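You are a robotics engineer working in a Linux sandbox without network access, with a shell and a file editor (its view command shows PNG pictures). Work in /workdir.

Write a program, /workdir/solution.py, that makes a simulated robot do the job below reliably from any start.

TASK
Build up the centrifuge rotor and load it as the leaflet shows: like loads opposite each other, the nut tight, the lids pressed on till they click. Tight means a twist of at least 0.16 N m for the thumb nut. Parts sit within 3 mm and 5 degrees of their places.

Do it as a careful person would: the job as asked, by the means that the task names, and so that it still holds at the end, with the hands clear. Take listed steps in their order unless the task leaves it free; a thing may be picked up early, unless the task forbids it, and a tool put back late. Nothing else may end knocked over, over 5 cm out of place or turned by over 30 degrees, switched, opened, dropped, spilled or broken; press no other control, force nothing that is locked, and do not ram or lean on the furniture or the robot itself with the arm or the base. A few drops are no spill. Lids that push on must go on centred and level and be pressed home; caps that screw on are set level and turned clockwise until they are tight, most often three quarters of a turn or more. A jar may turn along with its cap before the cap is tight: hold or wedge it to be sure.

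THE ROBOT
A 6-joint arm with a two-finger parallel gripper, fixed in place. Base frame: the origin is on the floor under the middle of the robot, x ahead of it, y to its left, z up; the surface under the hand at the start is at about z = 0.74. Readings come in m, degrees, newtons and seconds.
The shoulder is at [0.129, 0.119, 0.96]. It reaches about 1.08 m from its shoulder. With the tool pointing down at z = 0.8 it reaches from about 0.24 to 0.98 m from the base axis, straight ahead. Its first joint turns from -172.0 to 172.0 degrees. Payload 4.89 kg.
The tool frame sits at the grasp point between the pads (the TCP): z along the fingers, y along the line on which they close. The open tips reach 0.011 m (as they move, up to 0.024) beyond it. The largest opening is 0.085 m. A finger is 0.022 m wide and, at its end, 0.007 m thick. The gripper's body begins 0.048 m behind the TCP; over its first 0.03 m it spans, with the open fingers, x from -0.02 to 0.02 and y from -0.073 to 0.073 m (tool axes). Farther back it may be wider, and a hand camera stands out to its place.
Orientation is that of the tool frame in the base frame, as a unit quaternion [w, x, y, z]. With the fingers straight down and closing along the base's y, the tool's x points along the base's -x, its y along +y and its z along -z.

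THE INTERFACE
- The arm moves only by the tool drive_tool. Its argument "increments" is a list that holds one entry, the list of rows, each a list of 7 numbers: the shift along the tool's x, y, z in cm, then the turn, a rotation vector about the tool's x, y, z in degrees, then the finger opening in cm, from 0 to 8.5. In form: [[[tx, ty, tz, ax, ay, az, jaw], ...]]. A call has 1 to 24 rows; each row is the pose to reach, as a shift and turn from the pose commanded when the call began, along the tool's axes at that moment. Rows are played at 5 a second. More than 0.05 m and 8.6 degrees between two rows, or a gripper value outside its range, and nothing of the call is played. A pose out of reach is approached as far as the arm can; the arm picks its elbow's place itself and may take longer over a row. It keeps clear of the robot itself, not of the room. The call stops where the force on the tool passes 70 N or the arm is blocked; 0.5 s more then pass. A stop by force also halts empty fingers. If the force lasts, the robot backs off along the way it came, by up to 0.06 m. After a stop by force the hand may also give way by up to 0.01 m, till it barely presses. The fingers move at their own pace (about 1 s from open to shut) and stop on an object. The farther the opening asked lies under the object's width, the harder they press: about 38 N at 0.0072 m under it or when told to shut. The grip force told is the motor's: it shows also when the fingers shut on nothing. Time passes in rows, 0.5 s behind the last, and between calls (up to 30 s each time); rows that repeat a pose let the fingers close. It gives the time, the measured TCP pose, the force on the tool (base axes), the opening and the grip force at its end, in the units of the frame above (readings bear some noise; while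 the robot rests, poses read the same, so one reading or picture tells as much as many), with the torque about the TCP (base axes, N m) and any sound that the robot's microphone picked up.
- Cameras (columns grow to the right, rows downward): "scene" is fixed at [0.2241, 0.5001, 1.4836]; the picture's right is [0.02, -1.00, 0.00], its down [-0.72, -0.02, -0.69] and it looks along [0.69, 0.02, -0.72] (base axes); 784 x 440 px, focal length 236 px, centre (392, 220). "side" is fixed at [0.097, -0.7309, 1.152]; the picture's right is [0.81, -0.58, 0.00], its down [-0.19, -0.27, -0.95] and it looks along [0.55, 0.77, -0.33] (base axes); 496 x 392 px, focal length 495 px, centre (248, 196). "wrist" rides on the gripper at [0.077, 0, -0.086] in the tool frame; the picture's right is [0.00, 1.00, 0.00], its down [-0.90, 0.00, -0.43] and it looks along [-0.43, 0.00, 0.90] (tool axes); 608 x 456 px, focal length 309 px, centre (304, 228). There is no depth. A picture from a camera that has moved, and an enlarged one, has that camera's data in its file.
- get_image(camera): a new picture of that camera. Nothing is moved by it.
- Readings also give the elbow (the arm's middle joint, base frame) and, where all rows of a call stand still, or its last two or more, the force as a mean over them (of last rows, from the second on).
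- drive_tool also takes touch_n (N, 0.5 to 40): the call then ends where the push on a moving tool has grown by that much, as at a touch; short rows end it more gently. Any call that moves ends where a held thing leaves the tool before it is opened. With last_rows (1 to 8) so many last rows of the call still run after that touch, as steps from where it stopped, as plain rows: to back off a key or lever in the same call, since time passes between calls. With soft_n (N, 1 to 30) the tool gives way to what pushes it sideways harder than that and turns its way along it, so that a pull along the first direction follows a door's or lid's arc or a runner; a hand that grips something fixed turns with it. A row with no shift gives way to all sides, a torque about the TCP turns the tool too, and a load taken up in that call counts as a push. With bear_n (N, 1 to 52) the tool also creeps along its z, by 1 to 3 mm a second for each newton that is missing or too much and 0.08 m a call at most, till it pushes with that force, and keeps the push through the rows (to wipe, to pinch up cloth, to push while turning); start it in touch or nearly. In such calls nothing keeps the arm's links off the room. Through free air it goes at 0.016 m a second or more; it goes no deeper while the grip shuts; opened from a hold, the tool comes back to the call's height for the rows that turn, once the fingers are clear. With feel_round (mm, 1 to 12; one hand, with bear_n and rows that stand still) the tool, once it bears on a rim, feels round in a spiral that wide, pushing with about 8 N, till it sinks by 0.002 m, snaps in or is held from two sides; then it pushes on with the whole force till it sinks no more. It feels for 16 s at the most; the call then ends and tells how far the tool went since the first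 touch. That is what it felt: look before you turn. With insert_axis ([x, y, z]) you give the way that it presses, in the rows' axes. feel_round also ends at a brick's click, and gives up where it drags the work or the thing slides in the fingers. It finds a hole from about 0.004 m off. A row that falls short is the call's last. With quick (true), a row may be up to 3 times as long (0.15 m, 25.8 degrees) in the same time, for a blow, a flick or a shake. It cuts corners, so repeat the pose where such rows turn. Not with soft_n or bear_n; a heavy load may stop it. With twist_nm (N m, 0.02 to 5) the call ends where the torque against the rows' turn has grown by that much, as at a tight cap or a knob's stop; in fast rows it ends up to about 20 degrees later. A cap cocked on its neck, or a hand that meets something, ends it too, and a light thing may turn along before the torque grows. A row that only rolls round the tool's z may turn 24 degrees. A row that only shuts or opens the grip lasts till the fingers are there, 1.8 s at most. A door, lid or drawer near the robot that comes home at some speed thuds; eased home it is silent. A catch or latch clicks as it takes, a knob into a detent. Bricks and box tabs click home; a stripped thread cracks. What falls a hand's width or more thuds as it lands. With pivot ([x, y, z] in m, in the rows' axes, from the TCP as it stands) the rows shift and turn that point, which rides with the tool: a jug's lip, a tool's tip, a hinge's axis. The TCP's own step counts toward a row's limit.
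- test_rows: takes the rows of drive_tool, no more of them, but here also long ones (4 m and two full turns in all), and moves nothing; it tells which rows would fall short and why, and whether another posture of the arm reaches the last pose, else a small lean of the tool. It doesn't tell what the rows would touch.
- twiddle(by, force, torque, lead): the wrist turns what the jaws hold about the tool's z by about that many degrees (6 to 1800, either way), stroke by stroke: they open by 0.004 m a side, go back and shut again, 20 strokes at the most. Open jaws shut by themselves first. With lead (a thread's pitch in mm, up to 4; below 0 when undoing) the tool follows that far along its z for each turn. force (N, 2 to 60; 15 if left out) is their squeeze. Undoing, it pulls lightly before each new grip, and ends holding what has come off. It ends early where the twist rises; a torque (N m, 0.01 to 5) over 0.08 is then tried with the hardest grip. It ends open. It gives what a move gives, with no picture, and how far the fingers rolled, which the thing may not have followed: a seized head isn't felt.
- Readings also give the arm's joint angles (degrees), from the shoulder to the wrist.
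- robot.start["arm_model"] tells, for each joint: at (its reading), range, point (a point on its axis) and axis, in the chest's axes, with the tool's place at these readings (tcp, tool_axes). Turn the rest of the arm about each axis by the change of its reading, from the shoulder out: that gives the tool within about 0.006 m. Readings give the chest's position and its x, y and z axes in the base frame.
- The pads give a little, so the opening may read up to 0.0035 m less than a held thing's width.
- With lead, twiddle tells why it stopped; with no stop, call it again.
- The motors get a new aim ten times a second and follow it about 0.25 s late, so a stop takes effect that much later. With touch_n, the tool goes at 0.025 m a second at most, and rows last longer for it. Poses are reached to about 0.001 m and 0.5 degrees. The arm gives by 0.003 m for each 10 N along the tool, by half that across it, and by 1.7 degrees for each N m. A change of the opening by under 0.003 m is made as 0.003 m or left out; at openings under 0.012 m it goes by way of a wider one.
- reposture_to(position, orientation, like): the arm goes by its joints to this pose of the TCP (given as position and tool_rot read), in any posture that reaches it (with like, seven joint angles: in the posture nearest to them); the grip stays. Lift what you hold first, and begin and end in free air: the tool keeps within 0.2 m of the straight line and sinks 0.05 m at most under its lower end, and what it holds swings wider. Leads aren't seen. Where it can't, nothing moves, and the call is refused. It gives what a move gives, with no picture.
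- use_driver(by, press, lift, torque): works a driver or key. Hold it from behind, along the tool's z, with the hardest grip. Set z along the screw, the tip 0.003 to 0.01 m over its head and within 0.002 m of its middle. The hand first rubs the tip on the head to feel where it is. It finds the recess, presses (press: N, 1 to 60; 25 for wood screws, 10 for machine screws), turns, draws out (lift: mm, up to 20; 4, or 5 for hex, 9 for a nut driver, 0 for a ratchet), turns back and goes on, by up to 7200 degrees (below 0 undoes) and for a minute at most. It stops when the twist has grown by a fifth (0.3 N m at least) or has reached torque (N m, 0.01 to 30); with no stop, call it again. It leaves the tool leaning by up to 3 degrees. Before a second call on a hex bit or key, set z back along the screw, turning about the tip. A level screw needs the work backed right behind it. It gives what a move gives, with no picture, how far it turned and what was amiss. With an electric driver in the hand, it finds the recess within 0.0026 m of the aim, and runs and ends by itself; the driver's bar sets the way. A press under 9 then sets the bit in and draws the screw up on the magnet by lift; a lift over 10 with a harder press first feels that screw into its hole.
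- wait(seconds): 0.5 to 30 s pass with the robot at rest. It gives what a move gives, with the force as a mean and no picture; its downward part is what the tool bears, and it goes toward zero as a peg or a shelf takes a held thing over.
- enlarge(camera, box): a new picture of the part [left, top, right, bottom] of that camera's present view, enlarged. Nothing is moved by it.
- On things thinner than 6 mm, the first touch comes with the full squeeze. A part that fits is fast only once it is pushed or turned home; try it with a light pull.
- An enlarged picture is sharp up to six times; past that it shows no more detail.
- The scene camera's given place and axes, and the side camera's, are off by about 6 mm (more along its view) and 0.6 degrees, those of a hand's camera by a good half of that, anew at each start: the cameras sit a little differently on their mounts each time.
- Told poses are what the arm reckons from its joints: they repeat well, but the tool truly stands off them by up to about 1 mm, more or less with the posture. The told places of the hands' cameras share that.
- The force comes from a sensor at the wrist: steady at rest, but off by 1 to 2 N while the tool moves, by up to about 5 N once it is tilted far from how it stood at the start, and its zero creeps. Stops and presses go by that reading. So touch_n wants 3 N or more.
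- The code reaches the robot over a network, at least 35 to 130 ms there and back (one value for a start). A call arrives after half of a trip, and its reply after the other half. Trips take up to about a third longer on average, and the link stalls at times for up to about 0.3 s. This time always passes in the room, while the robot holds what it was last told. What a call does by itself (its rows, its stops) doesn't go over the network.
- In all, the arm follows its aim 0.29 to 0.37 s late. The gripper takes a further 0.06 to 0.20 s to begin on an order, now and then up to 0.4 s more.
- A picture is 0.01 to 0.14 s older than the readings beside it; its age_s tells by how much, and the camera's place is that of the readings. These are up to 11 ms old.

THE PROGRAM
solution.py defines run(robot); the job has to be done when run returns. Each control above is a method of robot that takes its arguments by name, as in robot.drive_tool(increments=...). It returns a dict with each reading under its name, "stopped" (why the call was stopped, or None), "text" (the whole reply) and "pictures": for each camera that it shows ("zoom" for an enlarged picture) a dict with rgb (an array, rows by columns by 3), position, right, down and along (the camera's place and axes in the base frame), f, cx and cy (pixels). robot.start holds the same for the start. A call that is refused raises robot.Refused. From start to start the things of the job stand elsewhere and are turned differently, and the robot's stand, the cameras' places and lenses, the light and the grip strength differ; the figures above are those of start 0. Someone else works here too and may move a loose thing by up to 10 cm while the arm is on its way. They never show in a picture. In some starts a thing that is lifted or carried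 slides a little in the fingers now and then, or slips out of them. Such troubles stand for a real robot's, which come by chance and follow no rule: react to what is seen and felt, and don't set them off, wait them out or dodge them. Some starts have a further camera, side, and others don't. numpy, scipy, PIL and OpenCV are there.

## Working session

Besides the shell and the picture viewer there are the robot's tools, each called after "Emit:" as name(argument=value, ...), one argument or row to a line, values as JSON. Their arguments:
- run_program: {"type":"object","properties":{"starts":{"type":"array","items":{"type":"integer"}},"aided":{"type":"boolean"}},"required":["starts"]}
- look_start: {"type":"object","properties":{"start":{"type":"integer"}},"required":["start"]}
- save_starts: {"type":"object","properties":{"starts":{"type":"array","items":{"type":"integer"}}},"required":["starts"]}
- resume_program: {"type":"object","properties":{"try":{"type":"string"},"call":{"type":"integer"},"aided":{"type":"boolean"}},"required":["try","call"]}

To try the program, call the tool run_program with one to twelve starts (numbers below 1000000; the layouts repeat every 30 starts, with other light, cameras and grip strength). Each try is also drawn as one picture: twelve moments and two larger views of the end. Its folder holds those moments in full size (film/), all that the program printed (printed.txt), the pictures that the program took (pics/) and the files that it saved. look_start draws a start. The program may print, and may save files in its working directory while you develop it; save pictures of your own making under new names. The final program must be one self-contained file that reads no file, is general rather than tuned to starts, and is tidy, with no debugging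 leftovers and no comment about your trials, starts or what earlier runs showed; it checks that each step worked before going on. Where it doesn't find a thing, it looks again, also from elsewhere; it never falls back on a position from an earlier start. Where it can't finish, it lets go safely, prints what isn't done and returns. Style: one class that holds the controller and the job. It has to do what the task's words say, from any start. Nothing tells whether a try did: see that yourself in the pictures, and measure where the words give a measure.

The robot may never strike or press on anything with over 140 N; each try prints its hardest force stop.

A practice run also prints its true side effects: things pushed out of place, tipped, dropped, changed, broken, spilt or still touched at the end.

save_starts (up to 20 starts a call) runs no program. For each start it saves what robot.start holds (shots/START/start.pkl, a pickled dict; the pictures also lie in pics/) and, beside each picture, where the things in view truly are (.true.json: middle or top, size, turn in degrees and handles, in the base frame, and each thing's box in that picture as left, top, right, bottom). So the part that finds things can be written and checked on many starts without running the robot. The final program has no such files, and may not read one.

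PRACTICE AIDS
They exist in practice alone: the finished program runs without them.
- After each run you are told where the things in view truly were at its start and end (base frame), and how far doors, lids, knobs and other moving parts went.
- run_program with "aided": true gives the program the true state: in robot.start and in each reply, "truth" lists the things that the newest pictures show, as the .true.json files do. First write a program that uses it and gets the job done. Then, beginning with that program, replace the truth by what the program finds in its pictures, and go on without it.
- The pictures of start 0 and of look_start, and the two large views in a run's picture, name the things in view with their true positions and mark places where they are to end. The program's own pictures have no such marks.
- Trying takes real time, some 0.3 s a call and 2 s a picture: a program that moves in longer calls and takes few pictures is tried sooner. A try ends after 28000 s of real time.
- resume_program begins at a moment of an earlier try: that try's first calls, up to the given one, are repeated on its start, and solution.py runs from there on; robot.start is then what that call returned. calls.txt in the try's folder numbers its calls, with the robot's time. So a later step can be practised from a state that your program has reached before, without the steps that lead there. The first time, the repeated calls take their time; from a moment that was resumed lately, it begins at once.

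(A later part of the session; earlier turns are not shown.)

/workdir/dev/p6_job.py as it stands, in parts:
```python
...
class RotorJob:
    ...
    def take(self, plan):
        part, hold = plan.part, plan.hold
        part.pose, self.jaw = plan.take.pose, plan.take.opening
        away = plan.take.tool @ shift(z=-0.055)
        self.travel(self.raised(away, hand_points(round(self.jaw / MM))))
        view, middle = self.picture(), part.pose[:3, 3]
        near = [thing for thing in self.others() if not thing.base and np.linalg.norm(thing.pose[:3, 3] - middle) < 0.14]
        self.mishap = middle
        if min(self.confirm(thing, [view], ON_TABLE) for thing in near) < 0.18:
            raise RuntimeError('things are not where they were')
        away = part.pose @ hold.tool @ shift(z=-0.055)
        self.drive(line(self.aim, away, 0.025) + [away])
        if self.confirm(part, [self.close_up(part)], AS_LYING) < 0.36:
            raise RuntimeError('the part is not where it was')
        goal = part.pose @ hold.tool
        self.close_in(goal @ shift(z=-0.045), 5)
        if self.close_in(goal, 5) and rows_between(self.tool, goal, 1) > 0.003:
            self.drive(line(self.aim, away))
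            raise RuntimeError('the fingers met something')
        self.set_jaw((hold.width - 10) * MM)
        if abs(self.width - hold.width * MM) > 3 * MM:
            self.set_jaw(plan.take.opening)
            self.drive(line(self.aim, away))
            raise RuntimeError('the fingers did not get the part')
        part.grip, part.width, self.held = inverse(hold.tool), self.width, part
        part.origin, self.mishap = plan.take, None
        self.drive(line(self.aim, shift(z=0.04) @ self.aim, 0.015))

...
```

Emit:
run_program(
  starts=[1,3,4,5,7,27],
)

```text
start 1: the program ran to its end; ended at 735 s after 367 calls; force stops 0; side effects: none; picture: runs/013_start1/film.png
truly, at the start (base frame, m): rotor stand middle [0.647, 0.212, 0.787], turned -89.0 degrees; centrifuge rotor middle [0.711, 0.615, 0.758], turned 161.0 degrees; rotor bucket middle [0.487, 0.288, 0.773], turned 117.0 degrees; tube adapter middle [0.53, -0.327, 0.776], turned -95.0 degrees; culture tube middle [0.664, 0.01, 0.795], turned -90.0 degrees; culture tube middle [0.664, -0.04, 0.795], turned -90.0 degrees; rotor bucket middle [0.432, 0.502, 0.773], turned -129.0 degrees; tube adapter middle [0.47, -0.082, 0.776], turned 13.0 degrees; culture tube middle [0.716, 0.01, 0.795], turned -90.0 degrees; culture tube middle [0.716, -0.04, 0.795], turned -90.0 degrees; rotor bucket middle [0.647, 0.405, 0.773], turned -122.0 degrees; tube adapter middle [0.46, 0.18, 0.776], turned -138.0 degrees; specimen bottle middle [0.807, 0.055, 0.79], turned -134.0 degrees; rotor bucket middle [0.517, 0.576, 0.773], turned 108.0 degrees; tube adapter middle [0.839, -0.236, 0.776], turned 142.0 degrees; specimen bottle middle [0.879, -0.063, 0.79], turned -106.0 degrees
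truly, at the end (base frame, m): rotor stand middle [0.647, 0.212, 0.787], turned -89.0 degrees; centrifuge rotor middle [0.647, 0.212, 0.804], turned 91.0 degrees; rotor bucket middle [0.648, 0.146, 0.785], turned -179.0 degrees; tube adapter middle [0.53, -0.327, 0.776], turned -95.0 degrees; culture tube middle [0.664, 0.01, 0.795], turned -90.0 degrees; culture tube middle [0.664, -0.04, 0.795], turned -90.0 degrees; rotor bucket middle [0.581, 0.21, 0.785], turned -89.0 degrees; tube adapter middle [0.47, -0.082, 0.776], turned 13.0 degrees; culture tube middle [0.716, 0.01, 0.795], turned -90.0 degrees; culture tube middle [0.716, -0.04, 0.795], turned -90.0 degrees; rotor bucket middle [0.591, 0.445, 0.76], turned -127.0 degrees; tube adapter middle [0.46, 0.18, 0.776], turned -138.0 degrees; specimen bottle middle [0.807, 0.055, 0.79], turned -134.0 degrees; rotor bucket middle [0.713, 0.213, 0.785], turned 91.0 degrees; tube adapter middle [0.839, -0.236, 0.776], turned 142.0 degrees; specimen bottle middle [0.879, -0.063, 0.79], turned -106.0 degrees
t
    raise RuntimeError('a %s is not in place' % kind.name)
RuntimeError: a bucket is not in place

start 3: the program ran to its end; ended at 1035 s after 597 calls; force stops 0; side effects: none; picture: runs/013_start3/film.png
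truly, at the start (base frame, m): rotor stand middle [0.623, 0.171, 0.787], turned 5.0 degrees; centrifuge rotor middle [0.696, 0.51, 0.758], turned -161.0 degrees; rotor bucket middle [0.456, 0.565, 0.773], turned 82.0 degrees; tube adapter middle [0.493, -0.063, 0.776], turned 104.0 degrees; culture tube middle [0.705, -0.013, 0.795], turned -93.0 degrees; culture tube middle [0.703, -0.063, 0.795], turned -93.0 degrees; rotor bucket middle [0.461, 0.179, 0.773], turned 147.0 degrees; tube adapter middle [0.666, -0.197, 0.776], turned -5.0 degrees; culture tube middle [0.757, -0.016, 0.795], turned -93.0 degrees; culture tube middle [0.755, -0.066, 0.795], turned -93.0 degrees; rotor bucket middle [0.529, 0.332, 0.773], turned 50.0 degrees; tube adapter middle [0.776, 0.092, 0.776], turned 148.0 degrees; specimen bottle middle [0.825, -0.194, 0.79], turned 118.0 degrees; rotor bucket middle [0.504, 0.434, 0.773], turned -83.0 degrees; tube adapter middle [0.596, -0.235, 0.776], turned 83.0 degrees; specimen bottle middle [0.586, -0.024, 0.79], turned 99.0 degrees
truly, at the end (base frame, m): rotor stand middle [0.623, 0.171, 0.787], turned 5.0 degrees; centrifuge rotor middle [0.623, 0.171, 0.804], turned -174.0 degrees; rotor bucket middle [0.557, 0.163, 0.785], turned -84.0 degrees; tube adapter middle [0.688, 0.177, 0.792], turned 95.0 degrees; culture tube middle [0.559, 0.151, 0.812], turned -140.0 degrees; culture tube middle [0.689, 0.164, 0.812], turned -175.0 degrees; rotor bucket middle [0.688, 0.177, 0.785], turned 96.0 degrees; tube adapter middle [0.558, 0.163, 0.792], turned -84.0 degrees; culture tube middle [0.558, 0.176, 0.812], turned -51.0 degrees; culture tube middle [0.687, 0.189, 0.812], turned -63.0 degrees; rotor bucket middle [0.629, 0.105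, 0.785], turned 5.0 degrees; tube adapter middle [0.63, 0.105, 0.792], turned -175.0 degrees; specimen bottle middle [0.825, -0.194, 0.79], turned 118.0 degrees; rotor bucket middle [0.617, 0.236, 0.785], turned -174.0 degrees; tube adapter middle [0.617, 0.236, 0.792], turned -174.0 degrees; specimen bottle middle [0.597, -0.028, 0.79], turned 75.0 degrees
t
    raise RuntimeError('a %s is not in place' % kind.name)
RuntimeError: a bottle is not in place

start 4: the program ran to its end; ended at 952 s after 559 calls; force stops 0; side effects: none; picture: runs/013_start4/film.png
truly, at the start (base frame, m): rotor stand middle [0.532, 0.24, 0.787], turned 166.0 degrees; centrifuge rotor middle [0.613, 0.58, 0.758], turned -96.0 degrees; rotor bucket middle [0.394, 0.405, 0.773], turned 161.0 degrees; tube adapter middle [0.338, -0.134, 0.776], turned 129.0 degrees; culture tube middle [0.57, 0.067, 0.795], turned -94.0 degrees; culture tube middle [0.567, 0.017, 0.795], turned -94.0 degrees; rotor bucket middle [0.345, 0.548, 0.773], turned 57.0 degrees; tube adapter middle [0.297, -0.007, 0.776], turned -28.0 degrees; culture tube middle [0.622, 0.064, 0.795], turned -94.0 degrees; culture tube middle [0.619, 0.014, 0.795], turned -94.0 degrees; rotor bucket middle [0.291, 0.697, 0.773], turned -7.0 degrees; tube adapter middle [0.521, -0.123, 0.776], turned -48.0 degrees; specimen bottle middle [0.442, 0.041, 0.79], turned -62.0 degrees; rotor bucket middle [0.448, 0.663, 0.773], turned -172.0 degrees; tube adapter middle [0.426, -0.094, 0.776], turned 41.0 degrees; specimen bottle middle [0.299, 0.075, 0.79], turned -127.0 degrees
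truly, at the end (base frame, m): rotor stand middle [0.532, 0.24, 0.787], turned 166.0 degrees; centrifuge rotor middle [0.532, 0.24, 0.804], turned -105.0 degrees; rotor bucket middle [0.468, 0.258, 0.785], turned -105.0 degrees; tube adapter middle [0.467, 0.258, 0.792], turned -105.0 degrees; culture tube middle [0.567, 0.069, 0.795], turned -95.0 degrees; culture tube middle [0.562, 0.019, 0.795], turned -95.0 degrees; rotor bucket middle [0.596, 0.224, 0.785], turned 75.0 degrees; tube adapter middle [0.596, 0.225, 0.792], turned 76.0 degrees; culture tube middle [0.618, 0.064, 0.795], turned -95.0 degrees; culture tube middle [0.693, 0.015, 0.749], turned 26.0 degrees; rotor bucket middle [0.549, 0.304, 0.785], turned -15.0 degrees; tube adapter middle [0.516, 0.177, 0.792], turned -15.0 degrees; specimen bottle middle [0.442, 0.041, 0.79], turned -62.0 degrees; rotor bucket middle [0.516, 0.176, 0.785], turned 165.0 degrees; tube adapter middle [0.549, 0.304, 0.792], turned -15.0 degrees; specimen bottle middle [0.299, 0.075, 0.79], turned -127.0 degrees
put
    raise RuntimeError('a %s is not in place' % kind.name)
RuntimeError: a tube is not in place

start 5: the program ran to its end; ended at 717 s after 402 calls; force stops 0; side effects: none; picture: runs/013_start5/film.png
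truly, at the start (base frame, m): rotor stand middle [0.644, 0.101, 0.787], turned -90.0 degrees; centrifuge rotor middle [0.782, 0.486, 0.758], turned -132.0 degrees; rotor bucket middle [0.479, 0.274, 0.773], turned 69.0 degrees; tube adapter middle [0.794, -0.077, 0.776], turned -118.0 degrees; culture tube middle [0.664, -0.04, 0.795], turned -90.0 degrees; culture tube middle [0.664, -0.09, 0.795], turned -90.0 degrees; rotor bucket middle [0.623, 0.473, 0.773], turned 85.0 degrees; tube adapter middle [0.558, -0.333, 0.776], turned 50.0 degrees; culture tube middle [0.716, -0.04, 0.795], turned -90.0 degrees; culture tube middle [0.716, -0.09, 0.795], turned -90.0 degrees; rotor bucket middle [0.501, 0.421, 0.773], turned -171.0 degrees; tube adapter middle [0.5, -0.104, 0.776], turned 86.0 degrees; specimen bottle middle [0.552, -0.071, 0.79], turned 7.0 degrees; rotor bucket middle [0.505, 0.552, 0.773], turned -33.0 degrees; tube adapter middle [0.521, -0.212, 0.776], turned 75.0 degrees; specimen bottle middle [0.799, 0.07, 0.79], turned -76.0 degrees
truly, at the end (base frame, m): rotor stand middle [0.644, 0.101, 0.787], turned -90.0 degrees; centrifuge rotor middle [0.644, 0.101, 0.804], turned 180.0 degrees; rotor bucket middle [0.709, 0.101, 0.785], turned -90.0 degrees; tube adapter middle [0.794, -0.077, 0.776], turned -118.0 degrees; culture tube middle [0.664, -0.04, 0.795], turned -90.0 degrees; culture tube middle [0.664, -0.09, 0.795], turned -90.0 degrees; rotor bucket middle [0.643, 0.036, 0.785], turned 0.0 degrees; tube adapter middle [0.558, -0.333, 0.776], turned 50.0 degrees; culture tube middle [0.716, -0.04, 0.795], turned -90.0 degrees; culture tube middle [0.716, -0.09, 0.795], turned -90.0 degrees; rotor bucket middle [0.578, 0.102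, 0.785], turned 90.0 degrees; tube adapter middle [0.5, -0.104, 0.776], turned 86.0 degrees; specimen bottle middle [0.552, -0.071, 0.79], turned 7.0 degrees; rotor bucket middle [0.525, 0.434, 0.773], turned -50.0 degrees; tube adapter middle [0.521, -0.212, 0.776], turned 75.0 degrees; specimen bottle middle [0.799, 0.07, 0.79], turned -76.0 degrees
t
    raise RuntimeError('a %s is not in place' % kind.name)
RuntimeError: a bucket is not in place

start 7: the program ran to its end; ended at 1110 s after 667 calls; force stops 0; side effects: none; picture: runs/013_start7/film.png
truly, at the start (base frame, m): rotor stand middle [0.483, 0.119, 0.787], turned -179.0 degrees; centrifuge rotor middle [0.575, 0.514, 0.758], turned 71.0 degrees; rotor bucket middle [0.381, 0.357, 0.773], turned 174.0 degrees; tube adapter middle [0.396, 0.263, 0.776], turned -38.0 degrees; culture tube middle [0.555, -0.036, 0.795], turned -94.0 degrees; culture tube middle [0.551, -0.086, 0.795], turned -94.0 degrees; rotor bucket middle [0.602, 0.316, 0.773], turned 155.0 degrees; tube adapter middle [0.353, -0.04, 0.776], turned -22.0 degrees; culture tube middle [0.607, -0.039, 0.795], turned -94.0 degrees; culture tube middle [0.603, -0.089, 0.795], turned -94.0 degrees; rotor bucket middle [0.503, 0.325, 0.773], turned -116.0 degrees; tube adapter middle [0.461, -0.204, 0.776], turned -74.0 degrees; specimen bottle middle [0.71, 0.066, 0.79], turned 163.0 degrees; rotor bucket middle [0.378, 0.453, 0.773], turned -7.0 degrees; tube adapter middle [0.468, -0.023, 0.776], turned -115.0 degrees; specimen bottle middle [0.646, 0.097, 0.79], turned 91.0 degrees
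truly, at the end (base frame, m): rotor stand middle [0.483, 0.119, 0.787], turned -179.0 degrees; centrifuge rotor middle [0.483, 0.119, 0.804], turned 1.0 degrees; rotor bucket middle [0.549, 0.119, 0.785], turned 91.0 degrees; tube adapter middle [0.417, 0.117, 0.792], turned -89.0 degrees; culture tube middle [0.555, -0.037, 0.795], turned -94.0 degrees; culture tube middle [0.36, -0.123, 0.749], turned -148.0 degrees; rotor bucket middle [0.484, 0.053, 0.785], turned -179.0 degrees; tube adapter middle [0.548, 0.12, 0.792], turned -89.0 degrees; culture tube middle [0.607, -0.04, 0.795], turned -94.0 degrees; culture tube middle [0.603, -0.09, 0.795], turned -94.0 degrees; rotor bucket middle [0.418, 0.117, 0.785], turned 91.0 degrees; tube adapter middle [0.482, 0.185, 0.792], turned 1.0 degrees; specimen bottle middle [0.71, 0.066, 0.79], turned 163.0 degrees; rotor bucket middle [0.482, 0.185, 0.785], turned 1.0 degrees; tube adapter middle [0.484, 0.053, 0.792], turned -179.0 degrees; specimen bottle middle [0.646, 0.097, 0.79], turned 91.0 degrees
put
    raise RuntimeError('a %s is not in place' % kind.name)
RuntimeError: a tube is not in place

start 27: the program ran to its end; ended at 1182 s after 712 calls; force stops 0; side effects: none; picture: runs/013_start27/film.png
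truly, at the start (base frame, m): rotor stand middle [0.73, -0.214, 0.787], turned -52.0 degrees; centrifuge rotor middle [1.083, -0.01, 0.758], turned -41.0 degrees; rotor bucket middle [0.857, 0.059, 0.773], turned 135.0 degrees; tube adapter middle [0.286, -0.399, 0.776], turned -132.0 degrees; culture tube middle [0.669, -0.413, 0.795], turned -124.0 degrees; culture tube middle [0.641, -0.455, 0.795], turned -124.0 degrees; rotor bucket middle [0.918, 0.206, 0.773], turned -65.0 degrees; tube adapter middle [0.497, -0.515, 0.776], turned 9.0 degrees; culture tube middle [0.712, -0.442, 0.795], turned -124.0 degrees; culture tube middle [0.684, -0.484, 0.795], turned -124.0 degrees; rotor bucket middle [0.843, -0.083, 0.773], turned 11.0 degrees; tube adapter middle [0.414, -0.388, 0.776], turned 127.0 degrees; specimen bottle middle [0.605, -0.079, 0.79], turned 128.0 degrees; rotor bucket middle [0.958, 0.088, 0.773], turned 162.0 degrees; tube adapter middle [0.591, -0.615, 0.776], turned -85.0 degrees; specimen bottle middle [0.861, -0.29, 0.79], turned 48.0 degrees
truly, at the end (base frame, m): rotor stand middle [0.73, -0.214, 0.787], turned -52.0 degrees; centrifuge rotor middle [0.73, -0.214, 0.804], turned -142.0 degrees; rotor bucket middle [0.679, -0.254, 0.785], turned 128.0 degrees; tube adapter middle [0.678, -0.254, 0.792], turned -53.0 degrees; culture tube middle [0.686, -0.264, 0.812], turned -111.0 degrees; culture tube middle [0.774, -0.163, 0.812], turned -102.0 degrees; rotor bucket middle [0.77, -0.266, 0.785], turned 38.0 degrees; tube adapter middle [0.782, -0.173, 0.792], turned -52.0 degrees; culture tube middle [0.671, -0.244, 0.812], turned -73.0 degrees; culture tube middle [0.79, -0.183, 0.812], turned -117.0 degrees; rotor bucket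 middle [0.783, -0.173, 0.785], turned -52.0 degrees; tube adapter middle [0.771, -0.266, 0.792], turned -142.0 degrees; specimen bottle middle [0.771, -0.266, 0.812], turned 129.0 degrees; rotor bucket middle [0.691, -0.161, 0.785], turned -142.0 degrees; tube adapter middle [0.692, -0.161, 0.792], turned 38.0 degrees; specimen bottle middle [0.692, -0.161, 0.812], turned 123.0 degrees
 put
    raise RuntimeError('a %s is not in place' % kind.name)
RuntimeError: a lid is not in place
```

```bash
cd /workdir; awk 'NR%30==2 || NR%30==0' tmp/mon.txt | head -24; for s in 1 3 4 5 7 27; do echo "=== $s"; grep -E "====|!!|left the tool|END|heard" runs/013_start$s/log.txt | cut -c1-120 | sed 's/put ======== //; s/ clock.*//; s/stopped in//' | awk '{$1="";printf "%s;", $0}' | sed 's/the held thing left the tool; the command[a-z ]*//g; s/things are not where they were/NOTWHERE/g'; echo; done
```

```text
Mem:            3984         353        3555          13         294        3631
 11:09:07 up  2:04,  0 users,  load average: 7.77, 3.34, 1.43
Mem:            3984        2675        1211          13         318        1309
 11:14:07 up  2:09,  0 users,  load average: 0.18, 1.34, 1.09
Mem:            3984        2695        1275          13         235        1289
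 11:19:07 up  2:14,  0 users,  load average: 0.70, 0.82, 0.91
Mem:            3984        2708        1217          13         282        1276
 11:24:08 up  2:19,  0 users,  load average: 0.41, 0.55, 0.77
Mem:            3984        1932        1988          13         287        2051
 11:29:08 up  2:24,  0 users,  load average: 0.18, 0.31, 0.60
Mem:            3984        1932        2007          13         269        2051
 11:34:09 up  2:29,  0 users,  load average: 0.13, 0.23, 0.48
Mem:            3984         726        3243          13         238        3258
=== 1
 69 rotor; 91 nut; 122 bucket; 144 bucket; 154 . drive_tool {} z 226.9 [-1.6, 0.4, 0.1] [-0.08, -0.23, 0.01] 0.0305 row 5: the held thing left; 154 !! travel the part slipped out of the fingers; 185 bucket; 208 bucket; 213 !! take the part is not where it was; 227 !! take the part is not where it was; 241 !! take the part is not where it was; 255 !! take the part is not where it was; 269 !! take the part is not where it was; 283 !! take the part is not where it was; 297 !! take the part is not where it was; 311 !! take the part is not where it was; 325 !! take the part is not where it was; 339 !! take the part is not where it was; 353 !! take the part is not where it was; 367 !! take the part is not where it was; 367 !! put a bucket is not in place; 367 END cpu 116 rss 513 MB;
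=== 3
 69 rotor; 91 nut; 122 bucket; 145 bucket; 167 bucket; 190 bucket; 212 blue adapter; 234 blue adapter; 256 yellow adapter; 278 yellow adapter; 300 tube; 343 tube; 365 tube; 387 tube; 409 bottle; 457 !! insert the bottle does not go in; 477 !! take NOTWHERE; 489 !! take NOTWHERE; 501 !! take NOTWHERE; 513 !! take NOTWHERE; 525 !! take NOTWHERE; 537 !! take NOTWHERE; 549 !! take NOTWHERE; 561 !! take NOTWHERE; 573 !! take NOTWHERE; 585 !! take NOTWHERE; 597 !! take NOTWHERE; 597 !! put a bottle is not in place; 597 END cpu 98 rss 520 MB;
=== 4
 74 rotor; 96 nut; 127 bucket; 149 bucket; 171 bucket; 193 bucket; 215 blue adapter; 237 blue adapter; 259 yellow adapter; 281 yellow adapter; 303 tube; 351 !! insert the tube does not go in; 369 !! take the fingers did not get the part; 388 !! take the fingers did not get the part; 407 !! take the fingers did not get the part; 426 !! take the fingers did not get the part; 445 !! take the fingers did not get the part; 464 !! take the fingers did not get the part; 483 !! take the fingers did not get the part; 502 !! take the fingers did not get the part; 521 !! take the fingers did not get the part; 540 !! take the fingers did not get the part; 559 !! take the fingers did not get the part; 559 !! put a tube is not in place; 559 END cpu 95 rss 524 MB;
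=== 5
 74 rotor; 96 nut; 127 bucket; 149 bucket; 173 bucket; 196 bucket; 205 . drive_tool {} z 118.9 [0.1, 0.0, -0.7] [0.02, 0.0, -0.03] 0.03 row 3: the held thing left the; 205 !! take the part slipped out of the fingers; 219 !! take the part is not where it was; 256 . drive_tool {} z 224.7 [-0.1, -0.4, 0.1] [0.05, -0.01, -0.02] 0.0304 row 4: the held thing lef; 256 !! travel the part slipped out of the fingers; 300 !! take the part is not where it was; 317 !! take the part is not where it was; 334 !! take the part is not where it was; 351 !! take the part is not where it was; 368 !! take the part is not where it was; 385 !! take the part is not where it was; 402 !! take the part is not where it was; 402 !! put a bucket is not in place; 402 END cpu 82 rss 531 MB;
=== 7
 69 rotor; 91 nut; 122 bucket; 145 bucket; 167 bucket; 189 bucket; 211 blue adapter; 233 blue adapter; 255 yellow adapter; 278 yellow adapter; 300 tube; 348 !! insert the tube does not go in; 404 !! insert the tube does not go in; 460 !! insert the tube does not go in; 516 !! insert the tube does not go in; 534 !! take the fingers did not get the part; 553 !! take the fingers did not get the part; 572 !! take the fingers did not get the part; 591 !! take the fingers did not get the part; 610 !! take the fingers did not get the part; 629 !! take the fingers did not get the part; 648 !! take the fingers did not get the part; 667 !! take the fingers did not get the part; 667 !! put a tube is not in place; 667 END cpu 114 rss 498 MB;
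=== 27
 69 rotor; 92 nut; 123 bucket; 145 bucket; 167 bucket; 189 bucket; 218 blue adapter; 241 blue adapter; 263 yellow adapter; 285 yellow adapter; 307 tube; 336 tube; 358 tube; 380 tube; 402 bottle; 431 bottle; 479 !! insert the bottle does not go in; 537 lid; 562 !! take the part is not where it was; 577 !! take the part is not where it was; 592 !! take the part is not where it was; 607 !! take the part is not where it was; 622 !! take the part is not where it was; 637 !! take the part is not where it was; 652 !! take the part is not where it was; 667 !! take the part is not where it was; 682 !! take the part is not where it was; 697 !! take the part is not where it was; 712 !! take the part is not where it was; 712 !! put a lid is not in place; 712 END cpu 108 rss 494 MB;
```

```bash
cd /workdir && cat > dev/lg.sh <<'E'
#!/bin/sh
# lg.sh RUN fromcall tocall
awk -v a=$2 -v b=$3 '$2>=a && $2<=b' /workdir/runs/$1/log.txt | grep -v "close_in -> " | grep -v "\. drive_tool.*[0-9]  $" | sed 's/: the force on the tool.*//; s/drive_tool //; s/measure_grip/grip/' | cut -c6-${4:-170}
E
chmod +x dev/lg.sh; dev/lg.sh 013_start4 303 375;  dev/lg.sh 013_start3 300 480;
```

```text
 303   confirm -> yellow adapter q0.84 n170 [549.8 304.3 15.6|-14.9 t0.1] (0.7 0.0 0.4|-0.0 -0.1 -0.5) #67
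 303  put -> seat err (0.7 0.0 0.4|0.1 0.1 -0.5)
 303  put ======== tube clock 611.6
 304   plan -> cost 0.0 (hold 0.0 w19 take 0.0 o37 lean 0 leave 0.0 o27 lean 0) [619.4 13.9 5.0|-5.2 t0.0]
 308    confirm -> tube UNSEEN
 312   take -> width 18.4
 314    confirm -> blue adapter q0.92 n184 [469.3 257.1 15.4|75.6 t0.2] (-0.0 -0.4 0.1|0.0 -0.0 0.0) #69
 315    grip -> q0 0.21 best 0.39 (-0.3 -0.1 0.7|-0.4 7.8 0.0) foot [12.3  0.5 -0.2] #70
 319    grip -> q0 0.34 best 0.34 (0.0 -0.0 -0.0|-0.2 0.6 0.0) foot [ 0.9  0.3 -0.1] #71
 321     . {'touch_n': 8} z 196.8 [-0.4, 0.6, 2.8] [-0.07, -0.18, -0.02] 0.0184 stopped in row 4
 322     . {'touch_n': 6} z 196.8 [-0.3, 0.5, 2.3] [-0.15, -0.14, -0.01] 0.0184 stopped in row 3
 326    grip -> q0 0.30 best 0.34 (0.6 0.2 -0.9|0.1 8.3 -0.0) foot [13.6  0.1 -3.7] #72
 328     . {'touch_n': 8} z 171.7 [-1.3, 1.4, 1.4] [-0.19, -0.21, -0.07] 0.0184 stopped in row 10
 329     . {'touch_n': 6} z 171.6 [0.0, 0.9, 1.7] [-0.27, -0.23, -0.08] 0.0184 stopped in row 3
 333    grip -> q0 0.29 best 0.34 (-0.2 -0.3 0.2|-0.1 -8.3 0.0) foot [-13.2  -0.1   3.1] #73
 335     . {'touch_n': 8} z 196.4 [0.3, 0.7, 2.7] [-0.1, -0.18, -0.01] 0.0184 stopped in row 4
 336     . {'touch_n': 6} z 196.1 [0.0, 1.2, 1.7] [-0.17, -0.16, -0.03] 0.0184 stopped in row 3
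 340    grip -> q0 0.24 best 0.33 (0.4 0.2 -0.5|-0.2 9.0 0.0) foot [14.5  0.5 -3.7] #74
 342     . {'touch_n': 8} z 171.7 [-1.7, 1.3, 2.0] [-0.14, -0.17, -0.05] 0.0184 stopped in row 10
 343     . {'touch_n': 6} z 171.6 [-2.9, 0.9, 2.4] [-0.13, -0.18, -0.05] 0.0184 stopped in row 3
 347    grip -> q0 0.34 best 0.34 (1.0 0.1 -1.3|-0.5 -0.7 0.1) foot [-0.1  0.9 -1. ] #75
 349     . {'touch_n': 8} z 171.9 [-1.8, 1.5, 2.3] [-0.19, -0.14, -0.07] 0.0184 stopped in row 9
 350     . {'touch_n': 6} z 171.8 [-1.3, 1.2, 2.1] [-0.16, -0.18, -0.04] 0.0184 stopped in row 3
 351    !! insert the tube does not go in
 353    grip -> q0 0.24 best 0.27 (1.3 0.2 -1.3|-0.5 8.1 0.2) foot [13.2  1.1 -6.1] #76
 359    confirm -> tube UNSEEN
 360   plan -> cost 0.0 (hold 0.0 w19 take 0.0 o37 lean 0 leave 0.0 o27 lean 0) [619.2 14.0 5.0|54.8 t0.0]
 362    confirm -> rack q0.24 n151 [593.6 15.8 0.0|-94.5 t0.0] (-0.4 0.0 0.0|-0.0 -0.0 -0.8) #77
 364    confirm -> tube UNSEEN
 369    !! take the fingers did not get the part
 369   search [0.619 0.014 0.745]
 300   confirm -> yellow adapter q0.89 n170 [618.5 234.0 15.4|4.9 t0.1] (-0.1 -0.4 0.2|0.1 -0.1 0.1) #68
 300  put -> seat err (-0.1 -0.4 0.2|0.2 0.6 0.1)
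 300  put ======== tube clock 627.8
 301   plan -> cost 0.0 (hold 0.0 w19 take 0.0 o37 lean 0 leave 0.0 o27 lean 0) [757.6 -17.3 5.0|-7.5 t0.0]
 305    confirm -> tube UNSEEN
 309   take -> width 18.5
 311    confirm -> blue adapter q0.94 n184 [557.3 162.7 15.4|-85.8 t0.3] (-0.7 -0.6 0.1|0.1 -0.0 -0.6) #70
 312    grip -> q0 0.64 best 0.64 (0.3 0.0 -0.4|-0.2 -0.5 0.0) foot [-0.4  0.3 -0.4] #71
 316    grip -> q0 0.39 best 0.55 (-0.6 0.0 1.0|0.2 7.5 0.1) foot [11.4 -0.2  0.3] #72
 318     . {'touch_n': 8} z 196.5 [0.7, -0.4, 1.7] [0.03, 0.09, 0.0] 0.0185 stopped in row 4
 319     . {'touch_n': 6} z 196.5 [0.9, 0.1, 1.9] [-0.03, 0.1, 0.0] 0.0185 stopped in row 3
 323    grip -> q0 0.46 best 0.46 (0.1 0.0 -0.2|0.2 1.4 -0.0) foot [ 2.3 -0.3 -0.4] #73
 325     . {'touch_n': 8} z 196.3 [1.0, -0.2, 1.7] [0.02, 0.11, -0.01] 0.0185 stopped in row 4
 326     . {'touch_n': 6} z 196.3 [0.4, 0.3, 2.0] [-0.05, 0.07, -0.03] 0.0185 stopped in row 3
 330    grip -> q0 0.57 best 0.57 (0.1 0.0 -0.2|0.4 1.7 -0.0) foot [ 2.9 -0.6 -0.6] #74
 332     . {'touch_n': 8} z 196.3 [0.9, -0.1, 1.9] [0.01, -0.05, -0.02] 0.0185 stopped in row 4
 333     . {'touch_n': 6} z 196.2 [1.1, 0.1, 2.3] [0.0, -0.02, -0.03] 0.0185 stopped in row 3
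 337    grip -> q0 0.45 best 0.70 (0.0 0.0 -0.1|-0.5 -8.3 0.1) foot [-13.2   0.9   1.3] #75
 340     . {'touch_n': 6} z 130.3 [0.6, 0.1, 2.4] [0.0, 0.08, 0.0] 0.0185 stopped in row 6
 343   confirm -> tube UNSEEN
 343  put -> seat err (0.0 -0.0 0.0|-0.3 0.3 -180.0)
 343  put ======== tube clock 683.0
 344   plan -> cost 0.2 (hold 0.0 w19 take 0.0 o37 lean 0 leave 0.2 o27 lean 0) [705.6 -14.7 5.0|-7.2 t0.0]
 348    confirm -> tube UNSEEN
 352   take -> width 18.5
 354    confirm -> blue adapter q0.91 n127 [558.0 162.9 15.4|-85.2 t0.2] (-0.1 0.7 -0.0|0.0 0.1 0.6) #78
 355    grip -> q0 0.85 best 0.85 (0.6 0.1 0.5|-0.2 -0.6 0.0) foot [-0.4  0.4  0.5] #79
 359    grip -> q0 0.86 best 0.86 (0.0 0.0 -0.0|0.0 0.1 0.0) foot [ 0.1 -0.  -0. ] #80
 362     . {'touch_n': 6} z 131.0 [-0.2, -0.5, 2.5] [0.2, 0.04, 0.01] 0.0185 stopped in row 6
 365   confirm -> tube UNSEEN
 365  put -> seat err (0.0 -0.0 -0.0|0.2 -0.1 90.0)
 365  put ======== tube clock 716.0
 366   plan -> cost 0.0 (hold 0.0 w19 take 0.0 o37 lean 0 leave 0.0 o27 lean 0) [755.0 -67.4 5.0|-25.1 t0.0]
 370    confirm -> tube UNSEEN
 374   take -> width 18.5
 376    confirm -> blue adapter q0.96 n184 [688.4 173.7 15.5|-85.5 t0.2] (0.7 -0.0 0.1|0.0 0.0 -0.5) #82
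 377    grip -> q0 0.68 best 0.68 (0.5 0.0 -0.5|0.2 -0.8 0.0) foot [-0.8 -0.3 -0.6] #83
 381    grip -> q0 0.74 best 0.74 (0.0 0.0 -0.1|-0.0 0.0 0.0) foot [ 0.1  0.  -0.1] #84
 384     . {'touch_n': 6} z 130.3 [0.2, -0.5, 2.9] [0.06, 0.09, -0.01] 0.0185 stopped in row 6
 387   confirm -> tube UNSEEN
 387  put -> seat err (0.0 0.0 0.0|0.1 0.2 180.0)
 387  put ======== tube clock 748.7
 388   plan -> cost 0.2 (hold 0.0 w19 take 0.0 o37 lean 0 leave 0.2 o27 lean 0) [703.1 -64.7 5.0|-3.9 t0.0]
 392    confirm -> tube UNSEEN
 396   take -> width 18.5
 398    confirm -> blue adapter q0.89 n126 [688.8 174.1 15.6|-86.1 t0.1] (-0.3 0.4 0.2|-0.0 0.0 -0.5) #86
 399    grip -> q0 0.83 best 0.83 (-0.5 0.1 0.2|-0.0 0.3 -0.0) foot [0.1 0.1 0.2] #87
 403    grip -> q0 0.92 best 0.92 (0.3 0.0 -0.4|0.0 -0.6 0.0) foot [-0.7 -0.  -0.4] #88
 406     . {'touch_n': 6} z 130.7 [0.4, -0.3, 2.6] [0.04, 0.04, -0.01] 0.0185 stopped in row 6
 409   confirm -> tube UNSEEN
 409  put -> seat err (0.0 0.0 -0.0|-0.0 0.1 90.0)
 409  put ======== bottle clock 782.0
 410   plan -> cost 0.0 (hold 0.0 w27 take 0.0 o45 lean 0 leave 0.0 o35 lean 0) [586.7 -25.9 -0.0|-27.4 t0.0]
 414    confirm -> bottle q0.51 n100 [587.7 -26.5 0.2|86.2 t1.2] (-0.5 -1.3 0.2|-1.0 0.5 1.9) #90
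 418   take -> width 27.4
 420    confirm -> yellow adapter q0.91 n152 [629.5 102.7 15.4|4.8 t0.2] (-0.7 -0.5 0.2|0.0 -0.1 -0.5) #91
 421    grip -> q0 0.25 best 0.47 (0.3 0.0 -0.2|0.9 8.2 -0.1) foot [13.3 -1.3 -1.2] #92
 425    grip -> q0 0.40 best 0.40 (0.5 0.0 -0.7|0.4 1.0 -0.1) foot [ 2.1 -0.6 -0.9] #93
 427     . {'touch_n': 8} z 196.4 [-0.1, 0.2, 2.4] [0.01, -0.03, -0.02] 0.0274 stopped in row 4
 428     . {'touch_n': 6} z 196.4 [-0.1, -0.1, 3.0] [0.05, -0.02, -0.02] 0.0274 stopped in row 3
 432    grip -> q0 0.38 best 0.38 (0.5 -0.1 -0.5|0.1 0.6 -0.0) foot [ 1.4 -0.2 -0.7] #94
 434     . {'touch_n': 8} z 196.5 [0.1, -0.1, 2.0] [0.0, 0.06, -0.04] 0.0274 stopped in row 3
 435     . {'touch_n': 6} z 196.5 [0.3, 0.2, 3.1] [-0.05, 0.05, -0.03] 0.0274 stopped in row 3
 439    grip -> q0 0.35 best 0.35 (0.0 -0.1 -0.1|-0.1 0.8 0.0) foot [ 1.3  0.1 -0.3] #95
 441     . {'touch_n': 8} z 196.1 [0.4, 0.1, 2.7] [0.01, 0.08, -0.02] 0.0274 stopped in row 3
 442     . {'touch_n': 6} z 196.0 [-0.7, 0.1, 3.4] [0.0, 0.02, -0.03] 0.0274 stopped in row 3
 446    grip -> q0 0.33 best 0.33 (0.2 0.0 -0.3|0.3 0.1 -0.1) foot [ 0.4 -0.4 -0.3] #96
 448     . {'touch_n': 8} z 196.4 [0.0, 0.1, 2.9] [0.01, 0.03, -0.01] 0.0274 stopped in row 3
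 449     . {'touch_n': 6} z 196.4 [0.5, 0.3, 3.1] [-0.02, 0.04, -0.01] 0.0274 stopped in row 3
 453    grip -> q0 0.44 best 0.44 (0.4 -0.2 -0.5|0.1 2.2 -0.0) foot [ 3.8 -0.3 -1.2] #97
 455     . {'touch_n': 8} z 196.2 [0.3, 0.3, 2.7] [-0.02, 0.07, -0.03] 0.0274 stopped in row 3
 456     . {'touch_n': 6} z 196.2 [0.2, 0.3, 2.9] [-0.02, 0.03, -0.03] 0.0274 stopped in row 3
 457    !! insert the bottle does not go in
 459    grip -> q0 0.35 best 0.41 (-1.6 0.4 1.6|-0.7 -6.4 0.1) foot [-11.3   1.5   3.6] #98
 462     . {'touch_n': 4} z 108.9 [-0.2, 0.1, 1.3] [0.0, -0.04, -0.01] 0.0274 stopped in row 6
 465    confirm -> bottle q0.08 n103 [588.1 -27.4 0.0|58.4 t1.1] (-0.5 -1.3 0.0|-0.9 0.6 -4.3) #99
 465   search [ 0.587 -0.026  0.74 ]
 474   search -> bot[587.2 -26.4 -0.0|62.6 t0.0] bot[825.1 -195.6 -0.0|5.8 t0.0] lid[536.6 -172.9 23.6|-63.3 t87.4] lid[434.3 -306.3 23.6|105.7 t87.4] lid[574.8 -342
 475   plan -> cost 0.0 (hold 0.0 w27 take 0.0 o45 lean 0 leave 0.0 o35 lean 0) [587.2 -26.4 -0.0|62.6 t0.0]
 477    confirm -> bottle q0.11 n100 [587.5 -27.2 -0.0|68.1 t0.0] (-0.6 -0.6 -0.0|-0.0 -0.0 5.4) #107
 477    !! take things are not where they were
 477   search [ 0.587 -0.026  0.74 ]
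```

```bash
cd /workdir && python dev/ov.py 013_start3 71 72 90 92 93 99 && cp tmp/m.png tmp/m1.png && python dev/ov.py 013_start4 70 71 72 73 v92 v93
```

```text
(no output)
```

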